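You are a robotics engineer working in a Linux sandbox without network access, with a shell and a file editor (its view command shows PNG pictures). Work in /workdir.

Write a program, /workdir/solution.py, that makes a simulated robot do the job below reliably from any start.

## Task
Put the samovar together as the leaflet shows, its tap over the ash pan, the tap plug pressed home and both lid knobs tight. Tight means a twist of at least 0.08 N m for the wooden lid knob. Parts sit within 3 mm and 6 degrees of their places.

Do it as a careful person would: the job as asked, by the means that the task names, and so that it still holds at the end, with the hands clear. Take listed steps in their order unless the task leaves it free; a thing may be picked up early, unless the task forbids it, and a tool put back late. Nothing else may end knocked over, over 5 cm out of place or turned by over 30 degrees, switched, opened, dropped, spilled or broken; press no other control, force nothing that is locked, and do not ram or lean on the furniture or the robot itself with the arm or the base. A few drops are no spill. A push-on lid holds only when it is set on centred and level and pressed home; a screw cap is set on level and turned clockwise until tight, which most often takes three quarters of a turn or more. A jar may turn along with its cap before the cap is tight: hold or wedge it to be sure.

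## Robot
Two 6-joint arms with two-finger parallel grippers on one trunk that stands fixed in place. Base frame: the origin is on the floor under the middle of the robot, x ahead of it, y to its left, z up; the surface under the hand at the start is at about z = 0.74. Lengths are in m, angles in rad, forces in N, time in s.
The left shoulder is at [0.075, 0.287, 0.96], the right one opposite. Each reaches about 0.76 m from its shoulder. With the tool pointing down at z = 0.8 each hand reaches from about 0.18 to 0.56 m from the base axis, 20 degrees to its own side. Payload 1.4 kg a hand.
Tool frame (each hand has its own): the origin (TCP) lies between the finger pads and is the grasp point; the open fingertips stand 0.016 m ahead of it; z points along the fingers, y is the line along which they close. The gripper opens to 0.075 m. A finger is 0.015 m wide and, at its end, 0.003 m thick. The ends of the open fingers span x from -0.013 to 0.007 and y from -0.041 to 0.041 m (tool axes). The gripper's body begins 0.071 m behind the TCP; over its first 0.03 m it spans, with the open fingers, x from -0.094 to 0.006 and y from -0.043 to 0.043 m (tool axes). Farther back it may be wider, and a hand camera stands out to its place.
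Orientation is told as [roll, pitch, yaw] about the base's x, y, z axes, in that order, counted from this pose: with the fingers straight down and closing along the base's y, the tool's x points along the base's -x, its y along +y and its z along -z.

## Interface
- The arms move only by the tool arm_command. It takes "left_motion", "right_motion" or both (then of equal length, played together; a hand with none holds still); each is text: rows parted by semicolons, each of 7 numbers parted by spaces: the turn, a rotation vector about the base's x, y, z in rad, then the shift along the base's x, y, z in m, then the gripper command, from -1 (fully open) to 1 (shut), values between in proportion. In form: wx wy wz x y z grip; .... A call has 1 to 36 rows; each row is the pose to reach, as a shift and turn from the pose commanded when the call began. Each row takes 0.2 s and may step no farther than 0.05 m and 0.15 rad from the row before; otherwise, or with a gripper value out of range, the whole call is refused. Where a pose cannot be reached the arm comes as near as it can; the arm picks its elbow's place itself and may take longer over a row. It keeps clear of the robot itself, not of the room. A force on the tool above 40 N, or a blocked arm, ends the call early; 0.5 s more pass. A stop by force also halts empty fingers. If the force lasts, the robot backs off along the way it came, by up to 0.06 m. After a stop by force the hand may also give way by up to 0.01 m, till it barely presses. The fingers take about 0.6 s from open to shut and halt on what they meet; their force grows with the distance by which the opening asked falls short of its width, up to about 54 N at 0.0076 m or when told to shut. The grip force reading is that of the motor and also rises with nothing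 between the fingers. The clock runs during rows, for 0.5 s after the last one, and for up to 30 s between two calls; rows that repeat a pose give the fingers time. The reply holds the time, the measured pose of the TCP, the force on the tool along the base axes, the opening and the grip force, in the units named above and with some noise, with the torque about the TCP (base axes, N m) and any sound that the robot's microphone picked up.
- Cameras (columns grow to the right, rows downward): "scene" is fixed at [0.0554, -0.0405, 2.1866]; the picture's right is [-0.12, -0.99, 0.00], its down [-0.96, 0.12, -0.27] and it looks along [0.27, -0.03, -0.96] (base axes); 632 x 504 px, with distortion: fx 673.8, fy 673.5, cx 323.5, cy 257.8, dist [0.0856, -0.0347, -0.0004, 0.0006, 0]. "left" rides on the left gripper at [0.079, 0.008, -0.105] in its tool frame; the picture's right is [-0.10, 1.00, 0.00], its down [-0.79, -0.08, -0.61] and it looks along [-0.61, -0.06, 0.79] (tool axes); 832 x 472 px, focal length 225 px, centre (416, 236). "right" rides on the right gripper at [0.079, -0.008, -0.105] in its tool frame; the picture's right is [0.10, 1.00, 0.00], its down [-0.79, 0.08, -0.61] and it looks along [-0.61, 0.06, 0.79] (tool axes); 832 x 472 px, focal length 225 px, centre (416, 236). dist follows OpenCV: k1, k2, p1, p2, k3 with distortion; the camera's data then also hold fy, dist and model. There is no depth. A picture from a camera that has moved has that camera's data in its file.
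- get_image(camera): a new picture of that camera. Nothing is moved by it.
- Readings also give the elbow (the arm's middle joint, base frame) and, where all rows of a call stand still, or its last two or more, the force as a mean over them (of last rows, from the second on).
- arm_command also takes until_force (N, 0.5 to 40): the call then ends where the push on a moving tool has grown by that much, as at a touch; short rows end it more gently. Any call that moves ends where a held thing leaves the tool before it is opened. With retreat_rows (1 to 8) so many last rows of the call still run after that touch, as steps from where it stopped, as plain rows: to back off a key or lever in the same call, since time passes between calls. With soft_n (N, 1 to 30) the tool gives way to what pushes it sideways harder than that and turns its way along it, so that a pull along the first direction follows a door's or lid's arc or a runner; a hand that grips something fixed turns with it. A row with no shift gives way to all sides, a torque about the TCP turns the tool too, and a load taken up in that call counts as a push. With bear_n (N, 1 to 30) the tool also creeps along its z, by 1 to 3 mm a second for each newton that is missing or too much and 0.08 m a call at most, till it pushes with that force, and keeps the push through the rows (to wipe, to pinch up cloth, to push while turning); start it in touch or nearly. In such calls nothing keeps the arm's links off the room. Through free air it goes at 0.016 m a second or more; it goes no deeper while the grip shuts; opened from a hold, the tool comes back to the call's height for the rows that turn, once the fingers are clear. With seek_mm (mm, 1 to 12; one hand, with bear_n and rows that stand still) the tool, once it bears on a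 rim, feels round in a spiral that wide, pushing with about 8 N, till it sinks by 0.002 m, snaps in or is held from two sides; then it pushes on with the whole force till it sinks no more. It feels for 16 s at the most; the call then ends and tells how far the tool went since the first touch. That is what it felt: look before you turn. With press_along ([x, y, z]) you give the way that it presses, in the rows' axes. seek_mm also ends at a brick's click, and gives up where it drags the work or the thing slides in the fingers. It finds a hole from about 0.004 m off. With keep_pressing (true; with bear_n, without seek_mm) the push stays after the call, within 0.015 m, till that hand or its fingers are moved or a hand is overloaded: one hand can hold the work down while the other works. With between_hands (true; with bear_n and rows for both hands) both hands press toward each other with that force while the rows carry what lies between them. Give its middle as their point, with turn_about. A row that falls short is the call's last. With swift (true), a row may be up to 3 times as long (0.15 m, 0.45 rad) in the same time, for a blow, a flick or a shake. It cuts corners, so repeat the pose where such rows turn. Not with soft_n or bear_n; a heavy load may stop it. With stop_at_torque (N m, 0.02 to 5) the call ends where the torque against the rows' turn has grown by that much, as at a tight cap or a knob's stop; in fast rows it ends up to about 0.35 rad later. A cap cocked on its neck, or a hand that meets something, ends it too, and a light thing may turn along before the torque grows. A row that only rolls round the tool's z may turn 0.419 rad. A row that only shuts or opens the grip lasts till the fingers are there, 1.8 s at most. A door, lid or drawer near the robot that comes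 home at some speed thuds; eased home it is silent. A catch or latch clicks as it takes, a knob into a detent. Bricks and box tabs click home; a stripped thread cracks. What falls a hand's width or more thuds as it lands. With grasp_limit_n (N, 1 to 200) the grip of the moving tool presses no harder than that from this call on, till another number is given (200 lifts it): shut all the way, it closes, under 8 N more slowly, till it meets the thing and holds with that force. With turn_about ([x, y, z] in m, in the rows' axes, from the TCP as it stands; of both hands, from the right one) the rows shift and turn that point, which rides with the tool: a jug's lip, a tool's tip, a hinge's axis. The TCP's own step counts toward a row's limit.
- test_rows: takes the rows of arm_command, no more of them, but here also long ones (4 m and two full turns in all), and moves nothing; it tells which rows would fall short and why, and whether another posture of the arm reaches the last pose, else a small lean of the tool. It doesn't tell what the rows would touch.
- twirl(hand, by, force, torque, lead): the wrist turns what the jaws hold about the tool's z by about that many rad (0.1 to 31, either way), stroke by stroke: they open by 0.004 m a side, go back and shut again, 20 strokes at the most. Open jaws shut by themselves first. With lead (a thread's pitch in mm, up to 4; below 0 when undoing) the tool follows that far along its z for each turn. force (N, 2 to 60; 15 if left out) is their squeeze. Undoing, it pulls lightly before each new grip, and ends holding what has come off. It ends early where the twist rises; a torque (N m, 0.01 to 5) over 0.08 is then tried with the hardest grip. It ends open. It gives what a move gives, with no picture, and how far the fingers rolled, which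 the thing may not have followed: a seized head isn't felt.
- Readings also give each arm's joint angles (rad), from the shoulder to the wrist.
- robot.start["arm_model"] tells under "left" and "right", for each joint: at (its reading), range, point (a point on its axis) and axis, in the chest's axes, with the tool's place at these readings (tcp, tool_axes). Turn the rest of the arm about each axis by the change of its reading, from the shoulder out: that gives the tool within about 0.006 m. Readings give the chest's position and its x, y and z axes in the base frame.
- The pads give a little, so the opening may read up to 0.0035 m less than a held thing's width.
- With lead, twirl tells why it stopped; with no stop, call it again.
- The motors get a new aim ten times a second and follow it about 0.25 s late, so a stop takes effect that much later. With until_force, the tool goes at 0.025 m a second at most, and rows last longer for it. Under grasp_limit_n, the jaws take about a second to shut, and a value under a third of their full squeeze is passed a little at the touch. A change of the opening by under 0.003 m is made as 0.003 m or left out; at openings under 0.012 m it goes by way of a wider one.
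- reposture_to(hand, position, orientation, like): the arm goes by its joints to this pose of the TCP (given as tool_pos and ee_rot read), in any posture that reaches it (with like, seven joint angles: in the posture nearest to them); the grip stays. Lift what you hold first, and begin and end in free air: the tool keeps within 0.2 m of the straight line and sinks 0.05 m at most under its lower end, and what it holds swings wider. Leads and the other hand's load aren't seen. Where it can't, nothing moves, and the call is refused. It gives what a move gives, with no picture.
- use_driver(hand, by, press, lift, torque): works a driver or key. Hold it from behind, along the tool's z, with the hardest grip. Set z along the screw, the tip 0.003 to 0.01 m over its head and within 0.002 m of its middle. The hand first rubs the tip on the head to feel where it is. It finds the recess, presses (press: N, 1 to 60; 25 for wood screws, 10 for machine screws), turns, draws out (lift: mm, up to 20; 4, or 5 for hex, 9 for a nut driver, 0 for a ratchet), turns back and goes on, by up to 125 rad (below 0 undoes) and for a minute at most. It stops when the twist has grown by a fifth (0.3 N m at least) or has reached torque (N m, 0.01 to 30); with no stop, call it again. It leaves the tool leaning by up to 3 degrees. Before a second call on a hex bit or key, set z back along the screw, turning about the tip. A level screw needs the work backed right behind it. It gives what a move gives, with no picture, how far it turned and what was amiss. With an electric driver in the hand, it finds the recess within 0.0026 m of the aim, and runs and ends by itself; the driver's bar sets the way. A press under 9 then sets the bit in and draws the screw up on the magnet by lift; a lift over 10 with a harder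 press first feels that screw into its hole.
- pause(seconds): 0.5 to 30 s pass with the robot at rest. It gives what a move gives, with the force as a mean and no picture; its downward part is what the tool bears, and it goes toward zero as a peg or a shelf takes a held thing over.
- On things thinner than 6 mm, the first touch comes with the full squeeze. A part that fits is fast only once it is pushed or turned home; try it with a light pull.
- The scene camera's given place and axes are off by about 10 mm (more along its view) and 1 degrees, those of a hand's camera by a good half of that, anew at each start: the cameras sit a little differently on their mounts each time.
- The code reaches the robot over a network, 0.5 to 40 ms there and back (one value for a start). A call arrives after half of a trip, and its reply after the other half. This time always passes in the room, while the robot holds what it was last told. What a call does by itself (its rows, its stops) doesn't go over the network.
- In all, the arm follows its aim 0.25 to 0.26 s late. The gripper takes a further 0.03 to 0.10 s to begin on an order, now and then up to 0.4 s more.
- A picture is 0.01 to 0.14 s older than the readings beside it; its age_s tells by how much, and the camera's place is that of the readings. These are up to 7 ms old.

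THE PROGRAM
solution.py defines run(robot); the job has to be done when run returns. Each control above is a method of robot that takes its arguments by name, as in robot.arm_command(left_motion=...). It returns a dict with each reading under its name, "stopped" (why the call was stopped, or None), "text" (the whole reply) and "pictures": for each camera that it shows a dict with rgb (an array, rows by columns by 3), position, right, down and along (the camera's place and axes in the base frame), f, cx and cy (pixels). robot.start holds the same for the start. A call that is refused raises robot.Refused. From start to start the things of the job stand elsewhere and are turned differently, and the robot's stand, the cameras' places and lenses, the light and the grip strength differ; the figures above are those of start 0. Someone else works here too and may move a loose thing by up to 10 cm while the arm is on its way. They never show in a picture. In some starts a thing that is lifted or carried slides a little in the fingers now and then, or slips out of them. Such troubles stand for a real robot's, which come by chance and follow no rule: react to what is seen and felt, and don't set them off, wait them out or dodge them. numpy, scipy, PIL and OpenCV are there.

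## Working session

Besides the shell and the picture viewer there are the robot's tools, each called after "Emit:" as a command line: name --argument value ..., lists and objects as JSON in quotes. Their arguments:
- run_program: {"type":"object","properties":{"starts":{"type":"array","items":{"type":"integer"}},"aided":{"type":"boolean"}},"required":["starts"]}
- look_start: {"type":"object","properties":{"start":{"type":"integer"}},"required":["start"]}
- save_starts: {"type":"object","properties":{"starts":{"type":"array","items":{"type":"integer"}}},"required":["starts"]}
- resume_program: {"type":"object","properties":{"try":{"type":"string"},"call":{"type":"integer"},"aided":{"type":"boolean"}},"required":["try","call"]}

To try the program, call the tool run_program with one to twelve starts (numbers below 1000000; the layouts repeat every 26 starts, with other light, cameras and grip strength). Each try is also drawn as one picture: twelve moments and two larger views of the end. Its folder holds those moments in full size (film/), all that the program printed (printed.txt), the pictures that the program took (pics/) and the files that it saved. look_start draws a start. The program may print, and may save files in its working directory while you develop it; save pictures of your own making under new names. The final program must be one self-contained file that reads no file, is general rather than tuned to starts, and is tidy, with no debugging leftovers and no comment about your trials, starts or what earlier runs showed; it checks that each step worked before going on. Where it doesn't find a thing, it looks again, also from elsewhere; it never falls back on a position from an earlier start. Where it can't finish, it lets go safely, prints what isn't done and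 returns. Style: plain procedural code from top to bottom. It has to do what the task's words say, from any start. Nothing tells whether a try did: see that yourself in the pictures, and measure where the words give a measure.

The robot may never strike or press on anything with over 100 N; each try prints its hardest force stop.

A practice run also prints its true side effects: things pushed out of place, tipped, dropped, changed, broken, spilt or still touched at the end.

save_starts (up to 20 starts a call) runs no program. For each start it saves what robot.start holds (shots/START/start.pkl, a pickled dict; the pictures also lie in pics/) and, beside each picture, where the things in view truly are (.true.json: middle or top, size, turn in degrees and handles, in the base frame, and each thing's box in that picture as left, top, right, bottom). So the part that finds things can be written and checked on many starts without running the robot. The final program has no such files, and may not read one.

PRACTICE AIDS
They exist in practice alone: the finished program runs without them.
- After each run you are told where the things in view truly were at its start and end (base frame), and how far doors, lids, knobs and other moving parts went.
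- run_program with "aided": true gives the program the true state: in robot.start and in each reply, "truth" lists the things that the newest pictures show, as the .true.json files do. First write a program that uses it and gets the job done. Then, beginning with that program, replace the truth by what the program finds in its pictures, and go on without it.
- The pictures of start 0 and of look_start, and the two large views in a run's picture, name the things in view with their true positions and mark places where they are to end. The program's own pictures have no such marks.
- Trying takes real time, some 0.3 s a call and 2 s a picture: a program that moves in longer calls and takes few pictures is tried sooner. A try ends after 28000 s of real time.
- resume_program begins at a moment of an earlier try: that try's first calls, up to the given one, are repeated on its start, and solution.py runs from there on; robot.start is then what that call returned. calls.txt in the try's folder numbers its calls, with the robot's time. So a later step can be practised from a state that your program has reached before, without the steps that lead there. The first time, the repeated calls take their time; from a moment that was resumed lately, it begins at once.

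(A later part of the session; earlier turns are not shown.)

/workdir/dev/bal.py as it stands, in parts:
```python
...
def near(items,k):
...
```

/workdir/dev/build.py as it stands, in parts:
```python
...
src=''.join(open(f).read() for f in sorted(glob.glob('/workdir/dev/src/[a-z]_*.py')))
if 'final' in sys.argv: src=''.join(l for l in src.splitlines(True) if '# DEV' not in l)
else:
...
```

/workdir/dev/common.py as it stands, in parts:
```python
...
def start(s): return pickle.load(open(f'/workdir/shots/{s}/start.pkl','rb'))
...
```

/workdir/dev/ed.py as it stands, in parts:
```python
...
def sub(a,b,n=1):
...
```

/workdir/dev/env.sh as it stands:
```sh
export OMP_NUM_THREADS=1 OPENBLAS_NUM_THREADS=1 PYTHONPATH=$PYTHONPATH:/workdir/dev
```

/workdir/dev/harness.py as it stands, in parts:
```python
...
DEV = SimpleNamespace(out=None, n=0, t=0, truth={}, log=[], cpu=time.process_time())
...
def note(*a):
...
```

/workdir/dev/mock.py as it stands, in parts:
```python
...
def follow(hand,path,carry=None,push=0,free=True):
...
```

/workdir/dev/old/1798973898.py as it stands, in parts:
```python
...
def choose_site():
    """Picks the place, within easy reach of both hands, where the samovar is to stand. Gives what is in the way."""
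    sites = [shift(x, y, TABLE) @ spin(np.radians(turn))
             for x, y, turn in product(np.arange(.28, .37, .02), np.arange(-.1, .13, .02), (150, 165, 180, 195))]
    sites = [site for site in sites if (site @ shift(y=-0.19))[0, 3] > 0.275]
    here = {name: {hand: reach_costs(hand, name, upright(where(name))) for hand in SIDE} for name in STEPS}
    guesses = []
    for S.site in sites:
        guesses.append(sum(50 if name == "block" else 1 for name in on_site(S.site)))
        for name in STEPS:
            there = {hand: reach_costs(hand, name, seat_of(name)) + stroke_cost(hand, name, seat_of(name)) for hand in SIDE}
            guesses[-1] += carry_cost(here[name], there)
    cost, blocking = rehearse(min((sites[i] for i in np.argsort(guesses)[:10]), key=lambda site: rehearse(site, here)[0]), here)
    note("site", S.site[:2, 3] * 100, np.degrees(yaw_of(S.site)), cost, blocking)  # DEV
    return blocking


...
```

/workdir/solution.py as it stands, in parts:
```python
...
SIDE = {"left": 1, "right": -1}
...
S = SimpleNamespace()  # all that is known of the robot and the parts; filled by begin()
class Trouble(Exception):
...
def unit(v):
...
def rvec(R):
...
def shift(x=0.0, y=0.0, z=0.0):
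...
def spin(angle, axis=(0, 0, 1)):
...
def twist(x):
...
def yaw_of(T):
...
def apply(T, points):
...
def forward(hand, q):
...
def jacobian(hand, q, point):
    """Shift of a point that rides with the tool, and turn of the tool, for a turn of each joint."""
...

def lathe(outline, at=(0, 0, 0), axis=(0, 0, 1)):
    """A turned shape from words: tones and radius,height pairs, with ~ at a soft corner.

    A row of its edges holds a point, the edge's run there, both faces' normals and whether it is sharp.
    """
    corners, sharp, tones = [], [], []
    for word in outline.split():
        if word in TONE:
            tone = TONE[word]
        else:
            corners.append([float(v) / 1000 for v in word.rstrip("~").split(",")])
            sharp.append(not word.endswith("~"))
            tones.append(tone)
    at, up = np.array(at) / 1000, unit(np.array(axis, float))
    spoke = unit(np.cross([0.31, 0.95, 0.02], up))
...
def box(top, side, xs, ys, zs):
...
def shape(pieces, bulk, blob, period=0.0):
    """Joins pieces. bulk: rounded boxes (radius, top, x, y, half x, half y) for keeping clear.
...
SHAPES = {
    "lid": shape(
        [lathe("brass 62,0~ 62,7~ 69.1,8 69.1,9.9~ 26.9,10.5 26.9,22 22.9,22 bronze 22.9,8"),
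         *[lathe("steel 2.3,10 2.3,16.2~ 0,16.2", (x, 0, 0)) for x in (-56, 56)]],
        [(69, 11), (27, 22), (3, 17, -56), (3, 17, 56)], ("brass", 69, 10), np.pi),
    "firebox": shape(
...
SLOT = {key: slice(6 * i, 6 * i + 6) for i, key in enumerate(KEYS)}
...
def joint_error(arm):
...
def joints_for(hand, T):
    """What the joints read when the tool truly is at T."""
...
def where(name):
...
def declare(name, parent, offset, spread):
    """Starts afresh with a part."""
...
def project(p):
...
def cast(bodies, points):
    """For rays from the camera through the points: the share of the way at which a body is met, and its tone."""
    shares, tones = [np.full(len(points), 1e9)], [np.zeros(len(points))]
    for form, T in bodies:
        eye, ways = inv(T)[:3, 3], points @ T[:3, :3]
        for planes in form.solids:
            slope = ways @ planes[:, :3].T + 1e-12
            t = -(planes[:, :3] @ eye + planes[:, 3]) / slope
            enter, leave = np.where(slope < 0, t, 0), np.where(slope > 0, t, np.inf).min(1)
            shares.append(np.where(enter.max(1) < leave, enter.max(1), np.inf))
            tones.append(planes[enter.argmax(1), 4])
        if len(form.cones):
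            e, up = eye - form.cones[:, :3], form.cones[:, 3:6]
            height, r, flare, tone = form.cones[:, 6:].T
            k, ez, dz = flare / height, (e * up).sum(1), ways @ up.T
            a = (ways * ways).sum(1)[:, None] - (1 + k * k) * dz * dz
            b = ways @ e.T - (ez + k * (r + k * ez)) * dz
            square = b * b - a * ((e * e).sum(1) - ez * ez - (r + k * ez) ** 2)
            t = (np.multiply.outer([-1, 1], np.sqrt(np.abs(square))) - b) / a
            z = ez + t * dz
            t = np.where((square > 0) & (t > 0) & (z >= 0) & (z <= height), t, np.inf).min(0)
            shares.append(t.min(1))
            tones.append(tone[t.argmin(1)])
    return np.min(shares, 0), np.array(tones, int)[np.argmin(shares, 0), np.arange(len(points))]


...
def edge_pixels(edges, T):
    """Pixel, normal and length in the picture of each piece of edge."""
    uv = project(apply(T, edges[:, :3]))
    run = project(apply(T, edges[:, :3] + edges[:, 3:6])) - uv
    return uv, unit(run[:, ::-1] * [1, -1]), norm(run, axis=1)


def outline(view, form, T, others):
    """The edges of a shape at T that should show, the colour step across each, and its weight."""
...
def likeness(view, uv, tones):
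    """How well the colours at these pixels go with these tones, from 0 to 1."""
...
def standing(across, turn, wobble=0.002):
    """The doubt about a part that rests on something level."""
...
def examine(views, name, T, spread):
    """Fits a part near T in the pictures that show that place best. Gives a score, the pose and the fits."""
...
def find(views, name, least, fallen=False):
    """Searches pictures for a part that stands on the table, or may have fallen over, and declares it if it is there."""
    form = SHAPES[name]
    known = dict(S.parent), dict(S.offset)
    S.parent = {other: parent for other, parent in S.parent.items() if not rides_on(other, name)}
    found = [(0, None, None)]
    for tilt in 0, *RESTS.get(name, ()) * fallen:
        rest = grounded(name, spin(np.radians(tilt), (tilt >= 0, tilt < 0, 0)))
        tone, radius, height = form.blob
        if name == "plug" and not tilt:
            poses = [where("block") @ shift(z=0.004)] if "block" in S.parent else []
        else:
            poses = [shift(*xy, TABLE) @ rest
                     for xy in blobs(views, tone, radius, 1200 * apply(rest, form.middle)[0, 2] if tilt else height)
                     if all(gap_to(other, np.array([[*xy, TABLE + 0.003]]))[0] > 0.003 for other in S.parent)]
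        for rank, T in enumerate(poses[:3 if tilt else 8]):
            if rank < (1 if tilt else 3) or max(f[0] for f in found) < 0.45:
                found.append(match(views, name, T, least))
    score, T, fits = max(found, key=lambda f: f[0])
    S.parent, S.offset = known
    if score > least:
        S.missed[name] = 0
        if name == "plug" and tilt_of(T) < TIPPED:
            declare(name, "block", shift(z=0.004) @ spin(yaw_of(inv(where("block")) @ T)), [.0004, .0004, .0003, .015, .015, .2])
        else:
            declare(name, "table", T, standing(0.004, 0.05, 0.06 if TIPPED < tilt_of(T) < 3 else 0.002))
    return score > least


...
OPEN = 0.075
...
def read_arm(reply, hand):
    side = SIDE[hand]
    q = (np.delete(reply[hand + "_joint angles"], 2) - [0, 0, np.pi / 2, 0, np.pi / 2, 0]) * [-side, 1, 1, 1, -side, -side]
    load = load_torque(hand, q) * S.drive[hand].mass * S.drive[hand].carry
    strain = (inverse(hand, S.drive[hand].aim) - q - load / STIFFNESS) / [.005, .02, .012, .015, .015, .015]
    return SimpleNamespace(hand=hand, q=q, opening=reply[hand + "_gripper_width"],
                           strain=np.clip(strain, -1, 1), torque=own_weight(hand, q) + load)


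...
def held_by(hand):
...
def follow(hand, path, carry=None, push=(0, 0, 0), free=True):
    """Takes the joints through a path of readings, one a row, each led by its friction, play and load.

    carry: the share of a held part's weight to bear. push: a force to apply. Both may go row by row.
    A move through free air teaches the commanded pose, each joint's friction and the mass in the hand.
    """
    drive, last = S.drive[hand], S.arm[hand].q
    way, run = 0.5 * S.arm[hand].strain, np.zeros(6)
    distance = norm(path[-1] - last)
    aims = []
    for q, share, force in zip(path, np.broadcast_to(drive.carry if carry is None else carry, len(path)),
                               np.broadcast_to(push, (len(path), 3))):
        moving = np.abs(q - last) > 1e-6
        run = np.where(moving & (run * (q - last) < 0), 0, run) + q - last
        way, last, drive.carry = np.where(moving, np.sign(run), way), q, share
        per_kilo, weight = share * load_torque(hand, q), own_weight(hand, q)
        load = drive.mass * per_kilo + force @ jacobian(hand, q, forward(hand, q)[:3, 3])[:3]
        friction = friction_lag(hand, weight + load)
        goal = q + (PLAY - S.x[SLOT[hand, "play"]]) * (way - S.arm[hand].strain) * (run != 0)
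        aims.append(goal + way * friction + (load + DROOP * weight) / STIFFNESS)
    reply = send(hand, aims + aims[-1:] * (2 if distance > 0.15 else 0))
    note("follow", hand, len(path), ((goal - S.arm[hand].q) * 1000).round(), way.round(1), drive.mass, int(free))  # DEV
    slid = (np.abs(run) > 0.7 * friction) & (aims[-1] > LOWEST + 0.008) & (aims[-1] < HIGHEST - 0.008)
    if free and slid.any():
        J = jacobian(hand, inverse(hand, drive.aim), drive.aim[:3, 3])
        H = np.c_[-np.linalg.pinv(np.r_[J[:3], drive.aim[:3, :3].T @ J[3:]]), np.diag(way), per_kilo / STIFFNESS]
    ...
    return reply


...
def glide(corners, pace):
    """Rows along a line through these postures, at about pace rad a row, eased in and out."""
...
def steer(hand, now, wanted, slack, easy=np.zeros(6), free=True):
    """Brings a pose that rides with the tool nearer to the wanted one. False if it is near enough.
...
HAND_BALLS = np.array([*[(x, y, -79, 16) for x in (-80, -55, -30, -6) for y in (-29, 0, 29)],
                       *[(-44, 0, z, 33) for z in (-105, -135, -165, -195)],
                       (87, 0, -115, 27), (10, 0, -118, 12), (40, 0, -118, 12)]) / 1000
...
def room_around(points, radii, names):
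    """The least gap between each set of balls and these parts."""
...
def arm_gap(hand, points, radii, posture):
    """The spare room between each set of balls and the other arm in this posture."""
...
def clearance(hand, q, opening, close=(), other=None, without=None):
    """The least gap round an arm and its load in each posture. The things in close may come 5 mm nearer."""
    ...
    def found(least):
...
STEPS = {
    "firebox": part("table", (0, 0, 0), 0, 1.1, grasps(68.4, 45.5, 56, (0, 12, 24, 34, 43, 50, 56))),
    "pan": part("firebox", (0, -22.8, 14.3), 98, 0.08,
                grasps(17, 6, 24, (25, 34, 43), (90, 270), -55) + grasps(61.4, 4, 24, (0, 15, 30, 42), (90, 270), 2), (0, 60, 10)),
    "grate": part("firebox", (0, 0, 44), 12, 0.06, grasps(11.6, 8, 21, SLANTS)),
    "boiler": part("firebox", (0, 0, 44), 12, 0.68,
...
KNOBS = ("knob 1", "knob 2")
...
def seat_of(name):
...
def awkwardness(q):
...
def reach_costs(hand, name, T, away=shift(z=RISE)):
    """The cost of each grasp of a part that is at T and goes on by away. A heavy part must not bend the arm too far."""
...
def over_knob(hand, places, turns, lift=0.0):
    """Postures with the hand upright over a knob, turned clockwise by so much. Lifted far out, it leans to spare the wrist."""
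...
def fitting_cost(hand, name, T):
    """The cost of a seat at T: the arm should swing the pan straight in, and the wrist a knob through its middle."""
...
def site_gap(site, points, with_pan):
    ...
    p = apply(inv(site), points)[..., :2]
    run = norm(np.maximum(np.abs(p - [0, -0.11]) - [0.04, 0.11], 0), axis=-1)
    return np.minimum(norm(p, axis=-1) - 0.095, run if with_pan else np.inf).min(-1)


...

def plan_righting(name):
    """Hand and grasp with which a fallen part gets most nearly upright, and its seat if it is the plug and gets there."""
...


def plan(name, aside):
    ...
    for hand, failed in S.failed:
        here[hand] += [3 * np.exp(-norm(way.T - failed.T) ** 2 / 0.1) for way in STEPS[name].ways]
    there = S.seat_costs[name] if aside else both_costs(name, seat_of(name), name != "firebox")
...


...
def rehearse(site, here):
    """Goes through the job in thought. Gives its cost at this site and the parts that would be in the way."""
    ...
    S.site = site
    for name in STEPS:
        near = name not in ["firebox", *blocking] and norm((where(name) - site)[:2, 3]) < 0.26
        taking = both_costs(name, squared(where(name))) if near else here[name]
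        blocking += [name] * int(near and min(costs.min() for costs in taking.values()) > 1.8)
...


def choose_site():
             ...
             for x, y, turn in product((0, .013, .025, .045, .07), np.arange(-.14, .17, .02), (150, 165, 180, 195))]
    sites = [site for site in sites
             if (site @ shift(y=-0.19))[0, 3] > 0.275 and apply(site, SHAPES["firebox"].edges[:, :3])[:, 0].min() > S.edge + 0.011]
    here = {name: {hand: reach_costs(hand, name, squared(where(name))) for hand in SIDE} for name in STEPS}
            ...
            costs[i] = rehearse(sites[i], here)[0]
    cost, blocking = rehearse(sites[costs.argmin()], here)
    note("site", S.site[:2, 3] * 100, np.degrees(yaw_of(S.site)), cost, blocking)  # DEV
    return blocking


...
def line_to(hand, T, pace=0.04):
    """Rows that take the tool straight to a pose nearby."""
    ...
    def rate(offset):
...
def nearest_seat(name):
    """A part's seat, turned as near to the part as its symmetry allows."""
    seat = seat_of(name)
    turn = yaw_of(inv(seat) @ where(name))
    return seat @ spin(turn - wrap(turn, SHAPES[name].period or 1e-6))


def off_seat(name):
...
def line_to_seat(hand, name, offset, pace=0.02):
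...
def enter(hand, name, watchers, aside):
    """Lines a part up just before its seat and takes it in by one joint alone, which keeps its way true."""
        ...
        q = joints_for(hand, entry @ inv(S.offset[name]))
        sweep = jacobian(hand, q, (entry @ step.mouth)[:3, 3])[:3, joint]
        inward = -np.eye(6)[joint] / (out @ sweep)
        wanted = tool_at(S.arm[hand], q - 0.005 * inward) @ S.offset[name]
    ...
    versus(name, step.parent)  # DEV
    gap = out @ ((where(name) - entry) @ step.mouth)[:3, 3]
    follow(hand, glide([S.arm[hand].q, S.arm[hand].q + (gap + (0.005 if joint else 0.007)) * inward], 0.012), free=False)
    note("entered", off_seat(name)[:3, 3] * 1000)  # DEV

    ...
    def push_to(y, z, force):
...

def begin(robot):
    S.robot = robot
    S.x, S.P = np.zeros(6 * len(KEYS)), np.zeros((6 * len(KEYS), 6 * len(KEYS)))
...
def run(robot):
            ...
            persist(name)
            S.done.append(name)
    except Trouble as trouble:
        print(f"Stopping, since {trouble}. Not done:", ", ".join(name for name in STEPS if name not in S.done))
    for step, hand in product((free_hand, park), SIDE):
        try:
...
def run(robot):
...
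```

```bash
cd /workdir/dev; . env.sh; python build.py final; awk 'length>120{print NR": "$0}' ../solution.py; cat > lint.py <<'EOF'
import ast,re,builtins
src=open('/workdir/solution.py').read();t=ast.parse(src)
top=set()
for n in t.body:
    if isinstance(n,(ast.FunctionDef,ast.ClassDef)): top.add(n.name)
    elif isinstance(n,(ast.Import,ast.ImportFrom)): top|={a.asname or a.name for a in n.names}
    else: top|={x.id for x in ast.walk(n) if isinstance(x,ast.Name) and isinstance(x.ctx,ast.Store)}
used={x.id for x in ast.walk(t) if isinstance(x,ast.Name) and isinstance(x.ctx,ast.Load)}
print('unused top',top-used)
for f in t.body:
    if isinstance(f,ast.FunctionDef):
        st={x.id for x in ast.walk(f) if isinstance(x,ast.Name) and isinstance(x.ctx,ast.Store)}|{x.arg for x in ast.walk(f) if isinstance(x,ast.arg)}|{x.name for x in ast.walk(f) if isinstance(x,(ast.FunctionDef,ast.ExceptHandler)) and x is not f}
        ld={x.id for x in ast.walk(f) if isinstance(x,ast.Name) and isinstance(x.ctx,ast.Load)}
        if st-ld-{'_',None}: print(f.name,'unused',st-ld-{'_',None})
        if ld-st-top-set(dir(builtins)): print(f.name,'UNDEFINED',ld-st-top-set(dir(builtins)))
        if st&top-{'x','y','z','s','i','name','way','hand','kind','around','key'}: print(f.name,'shadows',st&top)
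import collections
print([k for k,v in collections.Counter(re.findall(r'\bS\.(\w+)',src)).items() if v<2])
EOF
python lint.py
```

```text
2201 lines
256:         [box("iron", "iron", (-60, 60), (-60, 60), (10.5, 44)), box("black", "black", (-33, 33), (-60.1, -55), (15, 38.5)),
276:         [box("steel", "grey", (-30, 30), (-36, 60), (1, 2)), box("steel", "grey", (-30.7, 30.7), (58.4, 60.8), (1, 19.6)),
286:     "crown": shape([lathe("mirror 25.4,0 25.4,22~ 30,24.4 30,38 steel 26.8,38 grey 26.8,28~ steel 18.7,28 mirror 18.7,25~")],
289:         [pierced(lathe("mirror 20,0 21.5,1.5~ 21.5,30.2~ 27.5,30.4~ 27.5,32.8 steel 19.6,32.8 grey 19.6,2~ 0,2"), 4, 26)],
327:     return twist(S.x[SLOT[arm.hand, "base"]]) @ forward(arm.hand, q + joint_error(arm)) @ twist(S.x[SLOT[arm.hand, "drift"]])
459:     values = cv2.remap(image, np.float32(uv).reshape(len(uv), -1, 2), None, cv2.INTER_LINEAR, borderMode=cv2.BORDER_REPLICATE)
501:         if other != name and norm(unit(at) - unit(middle)) < form.radius / norm(at) + SHAPES[name].radius / norm(middle):
618:     return np.maximum(likeness(view, uv, tones), reflects) @ shown / max(shown.sum(), 1), shown.sum() / max((depth < 9).sum(), 1)
671:     """Fits known parts in a picture, the surest first, and updates the filter. Tells of each in sight if it is there."""
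676:         least_share, least_score = (0.03, 0.28 if name == "plug" else 0.36) if name in [S.focus, *S.done] else (0.25, 0.46)
683:         if S.parent[name] == "table" and share > (0.3 if name == S.focus else 0.5) and (fitted.surprise > 3 or fitted.score < 0.48):
775:             darker = np.percentile(light[shown & (np.abs(x) > 0.037)], 25) - np.percentile(light[shown & (np.abs(x) < 0.031)], 15)
848:         score, best, fits = max((examine(views, name, t[1], standing(0.004, 0.05, wobble)) for t in tries[:3]), key=lambda t: t[0])
855:     """Searches pictures for a part that stands on the table, or may have fallen over, and declares it if it is there."""
877:             declare(name, "block", shift(z=0.004) @ spin(yaw_of(inv(where("block")) @ T)), [.0004, .0004, .0003, .015, .015, .2])
899:     q = (np.delete(reply[hand + "_joint angles"], 2) - [0, 0, np.pi / 2, 0, np.pi / 2, 0]) * [-side, 1, 1, 1, -side, -side]
932:     rows = np.c_[rvec(poses @ inv(drive.aim)), (poses - drive.aim)[:, :3, 3], np.full(len(poses), 1 - 2 * drive.opening / OPEN)]
1048:     follow(hand, [*[arm.q + start] * (2 if start.any() else 0), *glide([arm.q + start, arm.q + step], 0.02), arm.q + step], free=free)
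1123:     detours = np.array([[0, -1, 0, 1, 0, 0], [0, 0, -1, 1, 0, 0], [1, 0, 0, 0, 0, 0], [0, 0, 0, -0.2 if held_by(hand) else -1, 0, 0]])
1131:             need = np.minimum(wanted, (end_gaps - 0.003 + 0.08 * norm((q[:, None] - [start, goal])[..., :3], axis=2)).min(1))
1205:     stops = np.random.default_rng(1).uniform([-1.4, .19, lowest, -2, 0], [0.9, .58, max(target[2] + 0.22, 1.15), 2, 1.2], (40000, 5))
1221:                 clearance(hand, q[some], OPEN), *[arm_gap(hand, *arm_balls(hand, q[some], OPEN), posture) for posture in busy]]
1297:     """A step: what a part goes on, where (mm), how deep it goes in, its mass, its grasps and its point that enters first."""
1306:                 grasps(17, 6, 24, (25, 34, 43), (90, 270), -55) + grasps(61.4, 4, 24, (0, 15, 30, 42), (90, 270), 2), (0, 60, 10)),
1318: RIM_GRASPS = [way for around in (0, -12, 12, -24, 24) for way in grasps(3.5, 118, 135, (0, 12, 24, 34), (0, 180), 66.2, around)]
1323:         "teapot": [(53.6, 67, -50, 90), (48, 7.5, 130, 270)], **dict.fromkeys(KNOBS, [(23.8, 9, -85, 85), (23.8, 20, 95, 265)])}
1358:     return awkwardness(joints_for(hand, tools)).max(0) + np.maximum(0.7 * slants, -3 * slants) + 30 * lows + 50 * np.maximum(bend - 0.125, 0)
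1362:     """Postures with the hand upright over a knob, turned clockwise by so much. Lifted far out, it leans to spare the wrist."""
1397:             gap = clearance(hand, q, min(width + (0.002 if seated else 0.022), OPEN), [name, "table", "block", *[step.parent] * seated], parked(OTHER[hand]))
1446:     """Poses on the table, as upright as this hold allows, in which a part can be let go. Gives them, costs and postures.
1463:         room = room_around(apply(tools, HAND_BALLS[:, :3]), HAND_BALLS[:, 3], [other for other in S.parent if other != name])
1483:     """Hand and grasp with which a fallen part gets most nearly upright, and its seat if it is the plug and gets there."""
1489:             cost = awkwardness(postures).max() + sum(3 * np.exp(-norm(way.T - failed.T) ** 2 / 0.1) for _, failed in S.failed)
1565:              if (site @ shift(y=-0.19))[0, 3] > 0.275 and apply(site, SHAPES["firebox"].edges[:, :3])[:, 0].min() > S.edge + 0.011]
1571:             there = {hand: reach_costs(hand, name, seat_of(name)) + fitting_cost(hand, name, seat_of(name)) for hand in SIDE}
1595:     H = np.array([[*across, *np.cross(way.point, across)], [0, 0, 0, *np.cross([0, 0, 1], across)], [0, 0, 0, *np.cross(heading, across)]])
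1626:             S.offset[name] = candidates[np.argmax([rate(candidate) for candidate in candidates] - 0.3 * np.abs(pitches))]
1803:         if not steer(hand, where(name) @ step.mouth, wanted @ step.mouth, [0.0009] * 3 + [0.025, 0.025, 0.03], 0.0025 * inward):
1807:     follow(hand, glide([S.arm[hand].q, S.arm[hand].q + (gap + (0.005 if joint else 0.007)) * inward], 0.012), free=False)
1838:         follow(hand, line_to_seat(hand, name, shift(z=step.depth + (0.02 if name in KNOBS else 0.008))), carry=1, free=False)
1858:         if push_to(-0.082, 0.002, 0.7) and push_to(-0.06, 0.002, 0.7) and push_to(-0.004, 0.001, 0) and push_to(0.003, 0, 1.5):
1888:     free = ((leeway(low) > 0.09) & (leeway(high) > 0.04) & (high[:, 2] > -1.15) & (np.abs(low[42, 5] + turns - start) < np.pi)
1907:             path = over_knob(hand, where(name)[:3, 3], np.r_[turn, np.linspace(turn, first, 16)], np.r_[0.01, [0.021] * 16])
1947:         follow(hand, line_to(hand, seat_of(name) @ shift(y=0.003) @ S.drive[hand].way.T), free=False, push=1.5 * seat_of(name)[:3, 1])
2117:         S.drive[hand] = SimpleNamespace(opening=OPEN, carry=0.0, mass=0.0, friction=np.zeros(6), lag_doubt=0.003 ** 2 * np.eye(13))
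unused top set()
lathe shadows {'i', 's', 'outline', 'z'}
cast shadows {'enter', 'z'}
edge_pixels shadows {'run'}
find unused {'fits'}
follow shadows {'run', 'way'}
site_gap shadows {'run'}
choose_site unused {'cost'}
enter shadows {'name', 'sweep'}
[]
```

```bash
cd /workdir/dev; . env.sh; cat > e1.py <<'EOF'
from ed import *
sub('''    return twist(S.x[SLOT[arm.hand, "base"]]) @ forward(arm.hand, q + joint_error(arm)) @ twist(S.x[SLOT[arm.hand, "drift"]])''',
'''    base, drift = (twist(S.x[SLOT[arm.hand, kind]]) for kind in ("base", "drift"))
    return base @ forward(arm.hand, q + joint_error(arm)) @ drift''')
sub('''        if other != name and norm(unit(at) - unit(middle)) < form.radius / norm(at) + SHAPES[name].radius / norm(middle):''',
'''        spans = form.radius / norm(at) + SHAPES[name].radius / norm(middle)
        if other != name and norm(unit(at) - unit(middle)) < spans:''')
sub('''    return np.maximum(likeness(view, uv, tones), reflects) @ shown / max(shown.sum(), 1), shown.sum() / max((depth < 9).sum(), 1)''',
'''    colour = np.maximum(likeness(view, uv, tones), reflects) @ shown / max(shown.sum(), 1)
    return colour, shown.sum() / max((depth < 9).sum(), 1)''')
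sub('''"""Fits known parts in a picture, the surest first, and updates the filter. Tells of each in sight if it is there."""''',
'''"""Fits known parts in a picture, the surest first, and updates the filter. Tells which in sight are there."""''')
sub('''        least_share, least_score = (0.03, 0.28 if name == "plug" else 0.36) if name in [S.focus, *S.done] else (0.25, 0.46)
''','''        least_share, least_score = 0.25, 0.46
        if name in [S.focus, *S.done]:
            least_share, least_score = 0.03, 0.28 if name == "plug" else 0.36
''')
sub('''        if S.parent[name] == "table" and share > (0.3 if name == S.focus else 0.5) and (fitted.surprise > 3 or fitted.score < 0.48):''',
'''        poor = fitted.surprise > 3 or fitted.score < 0.48
        if poor and S.parent[name] == "table" and share > (0.3 if name == S.focus else 0.5):''')
sub('''            darker = np.percentile(light[shown & (np.abs(x) > 0.037)], 25) - np.percentile(light[shown & (np.abs(x) < 0.031)], 15)''',
'''            wall, slot = light[shown & (np.abs(x) > 0.037)], light[shown & (np.abs(x) < 0.031)]
            darker = np.percentile(wall, 25) - np.percentile(slot, 15)''')
sub('''"""Searches pictures for a part that stands on the table, or may have fallen over, and declares it if it is there."""''',
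'''"""Searches pictures for a part that stands on the table, or may have fallen over, and declares it if found."""''')
sub('''    score, T, fits = max(found, key=lambda f: f[0])''','''    score, T, _ = max(found, key=lambda f: f[0])''')
sub('''    side = SIDE[hand]
    q = (np.delete(reply[hand + "_joint angles"], 2) - [0, 0, np.pi / 2, 0, np.pi / 2, 0]) *''','''    side, angles = SIDE[hand], np.delete(reply[hand + "_joint angles"], 2)
    q = (angles - [0, 0, np.pi / 2, 0, np.pi / 2, 0]) *''')
sub('''    rows = np.c_[rvec(poses @ inv(drive.aim)), (poses - drive.aim)[:, :3, 3], np.full(len(poses), 1 - 2 * drive.opening / OPEN)]''',
'''    grips = np.full(len(poses), 1 - 2 * drive.opening / OPEN)
    rows = np.c_[rvec(poses @ inv(drive.aim)), (poses - drive.aim)[:, :3, 3], grips]''')
sub('''    follow(hand, [*[arm.q + start] * (2 if start.any() else 0), *glide([arm.q + start, arm.q + step], 0.02), arm.q + step], free=free)''',
'''    back = [arm.q + start] * (2 if start.any() else 0)
    follow(hand, [*back, *glide([arm.q + start, arm.q + step], 0.02), arm.q + step], free=free)''')
sub('''    detours = np.array([[0, -1, 0, 1, 0, 0], [0, 0, -1, 1, 0, 0], [1, 0, 0, 0, 0, 0], [0, 0, 0, -0.2 if held_by(hand) else -1, 0, 0]])''',
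'''    lean = -0.2 if held_by(hand) else -1
    detours = np.array([[0, -1, 0, 1, 0, 0], [0, 0, -1, 1, 0, 0], [1, 0, 0, 0, 0, 0], [0, 0, 0, lean, 0, 0]])''')
sub('''            need = np.minimum(wanted, (end_gaps - 0.003 + 0.08 * norm((q[:, None] - [start, goal])[..., :3], axis=2)).min(1))''',
'''            from_ends = norm((q[:, None] - [start, goal])[..., :3], axis=2)
            need = np.minimum(wanted, (end_gaps - 0.003 + 0.08 * from_ends).min(1))''')
sub('''    stops = np.random.default_rng(1).uniform([-1.4, .19, lowest, -2, 0], [0.9, .58, max(target[2] + 0.22, 1.15), 2, 1.2], (40000, 5))''',
'''    highest = max(target[2] + 0.22, 1.15)
    stops = np.random.default_rng(1).uniform([-1.4, .19, lowest, -2, 0], [0.9, .58, highest, 2, 1.2], (40000, 5))''')
sub('''                clearance(hand, q[some], OPEN), *[arm_gap(''','''                clearance(hand, q[some], OPEN),
                *[arm_gap(''')
sub('''"""A step: what a part goes on, where (mm), how deep it goes in, its mass, its grasps and its point that enters first."""''',
'''"""A step: what a part goes on, where (mm), how deep, its mass, its grasps and its point that enters first."""''')
sub('''(90, 270), 2), (0, 60, 10)),''','''(90, 270), 2),
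                (0, 60, 10)),''')
sub('''RIM_GRASPS = [way for around in (0, -12, 12, -24, 24) for way''','''RIM_GRASPS = [way for around in (0, -12, 12, -24, 24)
              for way''')
sub('''(48, 7.5, 130, 270)], **dict''','''(48, 7.5, 130, 270)],
        **dict''')
sub('''    return awkwardness(joints_for(hand, tools)).max(0) + np.maximum(0.7 * slants, -3 * slants) + 30 * lows + 50 * np.maximum(bend - 0.125, 0)''',
'''    return (awkwardness(joints_for(hand, tools)).max(0) + np.maximum(0.7 * slants, -3 * slants)
            + 30 * lows + 50 * np.maximum(bend - 0.125, 0))''')
sub('''    """Postures with the hand upright over a knob, turned clockwise by so much. Lifted far out, it leans to spare the wrist."""''',
'''    """Postures with the hand upright over a knob, turned clockwise by so much.

    Lifted far out, the hand leans to spare the wrist.
    """''')
sub('''            gap = clearance(hand, q, min(width + (0.002 if seated else 0.022), OPEN), [name,''','''            gap = clearance(hand, q, min(width + (0.002 if seated else 0.022), OPEN),
                            [name,''')
sub('''"""Poses on the table, as upright as this hold allows, in which a part can be let go. Gives them, costs and postures.''',
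'''"""Poses on the table, as upright as this hold allows, in which a part can be let go, with costs and postures.''')
sub('''        room = room_around(apply(tools, HAND_BALLS[:, :3]), HAND_BALLS[:, 3], [other for other in S.parent if other != name])''',
'''        others = [other for other in S.parent if other != name]
        room = room_around(apply(tools, HAND_BALLS[:, :3]), HAND_BALLS[:, 3], others)''')
sub('''"""Hand and grasp with which a fallen part gets most nearly upright, and its seat if it is the plug and gets there."""''',
'''"""Hand and grasp that bring a fallen part most nearly upright, and the seat if the plug gets there at once."""''')
sub('''            cost = awkwardness(postures).max() + sum(3 * np.exp(-norm(way.T - failed.T) ** 2 / 0.1) for _, failed in S.failed)''',
'''            cost = awkwardness(postures).max() + sum(repeat_cost(way, failed) for _, failed in S.failed)''')
sub('''[3 * np.exp(-norm(way.T - failed.T) ** 2 / 0.1) for way in STEPS[name].ways]''','''[repeat_cost(way, failed) for way in STEPS[name].ways]''')
sub('''def plan_righting(name):''','''def repeat_cost(way, failed):
    """The price on a grasp that is like one that has just failed."""
    return 3 * np.exp(-norm(way.T - failed.T) ** 2 / 0.1)


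def plan_righting(name):''')
sub('''    sites = [site for site in sites
             if (site @ shift(y=-0.19))[0, 3] > 0.275 and apply''','''    sites = [site for site in sites if (site @ shift(y=-0.19))[0, 3] > 0.275
             and apply''')
sub('''            there = {hand: reach_costs(hand, name, seat_of(name)) + fitting_cost(hand, name, seat_of(name)) for hand in SIDE}''',
'''            seat = seat_of(name)
            there = {hand: reach_costs(hand, name, seat) + fitting_cost(hand, name, seat) for hand in SIDE}''')
sub('''    cost, blocking = rehearse(sites[costs.argmin()], here)
    note("site", S.site[:2, 3] * 100, np.degrees(yaw_of(S.site)), cost, blocking)  # DEV''','''    _, blocking = rehearse(sites[costs.argmin()], here)
    note("site", S.site[:2, 3] * 100, np.degrees(yaw_of(S.site)), costs.min(), blocking)  # DEV''')
sub('''    H = np.array([[*across, *np.cross(way.point, across)], [0, 0, 0, *np.cross([0, 0, 1], across)], [0, 0, 0, *np.cross(heading, across)]])''',
'''    H = np.array([[*across, *np.cross(way.point, across)],
                  [0, 0, 0, *np.cross([0, 0, 1], across)],
                  [0, 0, 0, *np.cross(heading, across)]])''')
sub('''            S.offset[name] = candidates[np.argmax([rate(candidate) for candidate in candidates] - 0.3 * np.abs(pitches))]''',
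'''            rates = [rate(candidate) for candidate in candidates]
            S.offset[name] = candidates[np.argmax(rates - 0.3 * np.abs(pitches))]''')
sub('''        if not steer(hand, where(name) @ step.mouth, wanted @ step.mouth, [0.0009] * 3 + [0.025, 0.025, 0.03], 0.0025 * inward):''',
'''        slack = [0.0009] * 3 + [0.025, 0.025, 0.03]
        if not steer(hand, where(name) @ step.mouth, wanted @ step.mouth, slack, 0.0025 * inward):''')
sub('''    gap = out @ ((where(name) - entry) @ step.mouth)[:3, 3]
    follow(hand, glide([S.arm[hand].q, S.arm[hand].q + (gap + (0.005 if joint else 0.007)) * inward], 0.012), free=False)''',
'''    distance = out @ ((where(name) - entry) @ step.mouth)[:3, 3] + (0.005 if joint else 0.007)
    follow(hand, glide([S.arm[hand].q, S.arm[hand].q + distance * inward], 0.012), free=False)''')
sub('''        sweep = jacobian(hand, q, (entry @ step.mouth)[:3, 3])[:3, joint]
        inward = -np.eye(6)[joint] / (out @ sweep)''','''        swing = jacobian(hand, q, (entry @ step.mouth)[:3, 3])[:3, joint]
        inward = -np.eye(6)[joint] / (out @ swing)''')
sub('''        follow(hand, line_to_seat(hand, name, shift(z=step.depth + (0.02 if name in KNOBS else 0.008))), carry=1, free=False)''',
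'''        clear = shift(z=step.depth + (0.02 if name in KNOBS else 0.008))
        follow(hand, line_to_seat(hand, name, clear), carry=1, free=False)''')
sub('''        if push_to(-0.082, 0.002, 0.7) and push_to(-0.06, 0.002, 0.7) and push_to(-0.004, 0.001, 0) and push_to(0.003, 0, 1.5):
            if off_seat(name)[1, 3] > -0.004:
                return''','''        stages = (-0.082, 0.002, 0.7), (-0.06, 0.002, 0.7), (-0.004, 0.001, 0), (0.003, 0, 1.5)
        if all(push_to(*stage) for stage in stages) and off_seat(name)[1, 3] > -0.004:
            return''')
sub('''(high[:, 2] > -1.15) & (np.abs(low[42, 5] + turns - start) < np.pi)
            & (shelf''','''(high[:, 2] > -1.15)
            & (np.abs(low[42, 5] + turns - start) < np.pi) & (shelf''')
sub('''            path = over_knob(hand, where(name)[:3, 3], np.r_[turn, np.linspace(turn, first, 16)], np.r_[0.01, [0.021] * 16])''',
'''            turns, lifts = np.r_[turn, np.linspace(turn, first, 16)], np.r_[0.01, [0.021] * 16]
            path = over_knob(hand, where(name)[:3, 3], turns, lifts)''')
sub('''        follow(hand, line_to(hand, seat_of(name) @ shift(y=0.003) @ S.drive[hand].way.T), free=False, push=1.5 * seat_of(name)[:3, 1])''',
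'''        home = seat_of(name) @ shift(y=0.003) @ S.drive[hand].way.T
        follow(hand, line_to(hand, home), free=False, push=1.5 * seat_of(name)[:3, 1])''')
sub('''mass=0.0, friction=np.zeros(6), lag_doubt=''','''mass=0.0, friction=np.zeros(6),
                                        lag_doubt=''')
sub('''(10.5, 44)), box("black", "black", (-33''','''(10.5, 44)),
         box("black", "black", (-33''')
sub('''(-36, 60), (1, 2)), box(''','''(-36, 60), (1, 2)),
         box(''')
sub('''    "crown": shape([lathe("mirror 25.4,0 25.4,22~ 30,24.4 30,38 steel 26.8,38 grey 26.8,28~ steel 18.7,28 mirror 18.7,25~")],
                   [(30, 38)]''','''    "crown": shape(
        [lathe("mirror 25.4,0 25.4,22~ 30,24.4 30,38 steel 26.8,38 grey 26.8,28~ steel 18.7,28 mirror 18.7,25~")],
        [(30, 38)]''')
sub('''27.5,32.8 steel 19.6,32.8 grey 19.6,2~ 0,2"), 4, 26)],''','''27.5,32.8 steel 19.6,32.8 grey 19.6,2~ 0,2"),
                 4, 26)],''')
sub('''None, cv2.INTER_LINEAR, borderMode=cv2.BORDER_REPLICATE)''','''None, cv2.INTER_LINEAR,
                       borderMode=cv2.BORDER_REPLICATE)''')
sub('''        score, best, fits = max((examine(views, name, t[1], standing(0.004, 0.05, wobble)) for t in tries[:3]), key=lambda t: t[0])''',
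'''        tries = [examine(views, name, t[1], standing(0.004, 0.05, wobble)) for t in tries[:3]]
        score, best, fits = max(tries, key=lambda t: t[0])''')
sub('''            declare(name, "block", shift(z=0.004) @ spin(yaw_of(inv(where("block")) @ T)), [.0004, .0004, .0003, .015, .015, .2])''',
'''            in_block = shift(z=0.004) @ spin(yaw_of(inv(where("block")) @ T))
            declare(name, "block", in_block, [.0004, .0004, .0003, .015, .015, .2])''')
sub('''def begin(robot):
''','''# ---------------------------------------------------------------- the job

def begin(robot):
''')
sub('''            S.done.append(name)
    except Trouble as trouble:
''','''            S.done.append(name)
        print("The samovar is put together.")
    except Exception as trouble:  # whatever went wrong, the hands still let go safely
''')
EOF
python e1.py; sed -i "s/if 'final' in sys.argv: src=''.join(l for l in src.splitlines(True) if '# DEV' not in l)/if 'final' in sys.argv: src=''.join(l for l in src.splitlines(True) if '# DEV' not in l).rstrip()+'\\\\n'/" build.py; python build.py final; awk 'length>120{print NR": "$0}' ../solution.py; python lint.py; tail -22 ../solution.py; python mock.py 3 20; grep -n "def plain_run\|plain_run" -A6 harness.py | head -40
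```

```text
2245 lines
unused top set()
lathe shadows {'outline', 'z', 's', 'i'}
cast shadows {'enter', 'z'}
edge_pixels shadows {'run'}
follow shadows {'run', 'way'}
site_gap shadows {'run'}
[]
        except Trouble as trouble:
            print(f"Trying again, since {trouble}.")
    raise Trouble(f"the {name} could not be put in its place")


def run(robot):
    begin(robot)
    try:
        survey()
        for name in choose_site():
            persist(name, aside=True)
        for name in list(STEPS)[len(S.done):]:
            persist(name)
            S.done.append(name)
        print("The samovar is put together.")
    except Exception as trouble:  # whatever went wrong, the hands still let go safely
        print(f"Stopping, since {trouble}. Not done:", ", ".join(name for name in STEPS if name not in S.done))
    for step, hand in product((free_hand, park), SIDE):
        try:
            step(hand)
        except Trouble as trouble:
            print(f"The {hand} hand is not clear, since {trouble}.")
The samovar is put together.
3 [30 14] 180 12 853
The samovar is put together.
20 [30 12] 180 12 849
70:plain_run = run
71-def run(robot):
72-    DEV.out = open('notes.txt', 'w')
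73:    try: plain_run(Spy(robot))
74-    except Trouble as e: print('TROUBLE', e)
75-    except Exception: print(traceback.format_exc()[-120:]); note(traceback.format_exc())
76-    try: verdict()
77-    except Exception: print(traceback.format_exc()[-200:])
78-    print('calls', DEV.n, 'time', DEV.t, 'cpu %.0f' % (time.process_time() - DEV.cpu))
```

```bash
cd /workdir/dev; . env.sh; cat > e1.py <<'EOF'
from ed import *
sub('''        for name in list(STEPS)[len(S.done):]:
''','''        for name in STEPS:
            if name in S.done: continue  # DEV
''')
sub('''the hands still let go safely
''','''the hands still let go safely
        note("TRACE", traceback.format_exc())  # DEV
''')
sub('''            enter, leave = np.where(slope < 0, t, 0), np.where(slope > 0, t, np.inf).min(1)
            shares.append(np.where(enter.max(1) < leave, enter.max(1), np.inf))
            tones.append(planes[enter.argmax(1), 4])''','''            near, far = np.where(slope < 0, t, 0), np.where(slope > 0, t, np.inf).min(1)
            shares.append(np.where(near.max(1) < far, near.max(1), np.inf))
            tones.append(planes[near.argmax(1), 4])''')
sub('''    run = project(apply(T, edges[:, :3] + edges[:, 3:6])) - uv
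    return uv, unit(run[:, ::-1] * [1, -1]), norm(run, axis=1)''','''    along = project(apply(T, edges[:, :3] + edges[:, 3:6])) - uv
    return uv, unit(along[:, ::-1] * [1, -1]), norm(along, axis=1)''')
sub('''    run = norm(np.maximum(np.abs(p - [0, -0.11]) - [0.04, 0.11], 0), axis=-1)
    return np.minimum(norm(p, axis=-1) - 0.095, run if with_pan else np.inf).min(-1)''','''    lane = norm(np.maximum(np.abs(p - [0, -0.11]) - [0.04, 0.11], 0), axis=-1)
    return np.minimum(norm(p, axis=-1) - 0.095, lane if with_pan else np.inf).min(-1)''')
sub('way, run = 0.5','way, gone = 0.5')
sub('run = np.where(moving & (run * (q - last) < 0), 0, run) + q - last','gone = np.where(moving & (gone * (q - last) < 0), 0, gone) + q - last')
sub('np.sign(run), way)','np.sign(gone), way)')
sub('* (run != 0)','* (gone != 0)')
sub('np.abs(run) > 0.7','np.abs(gone) > 0.7')
sub('def lathe(outline,','def lathe(words,')
sub('for word in outline.split()','for word in words.split()')
EOF
python e1.py; python mock.py 5; python build.py final; python lint.py; grep -n -i -E "DEV|note\(|versus|truth|open\(|pickle|trial|\bstart [0-9]" ../solution.py; rm -rf src_041; cp -r src src_041; cp ../solution.py final_041.py
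```

```text
The samovar is put together.
5 [30  6] 165 12 801
2245 lines
unused top {'run'}
[]
```

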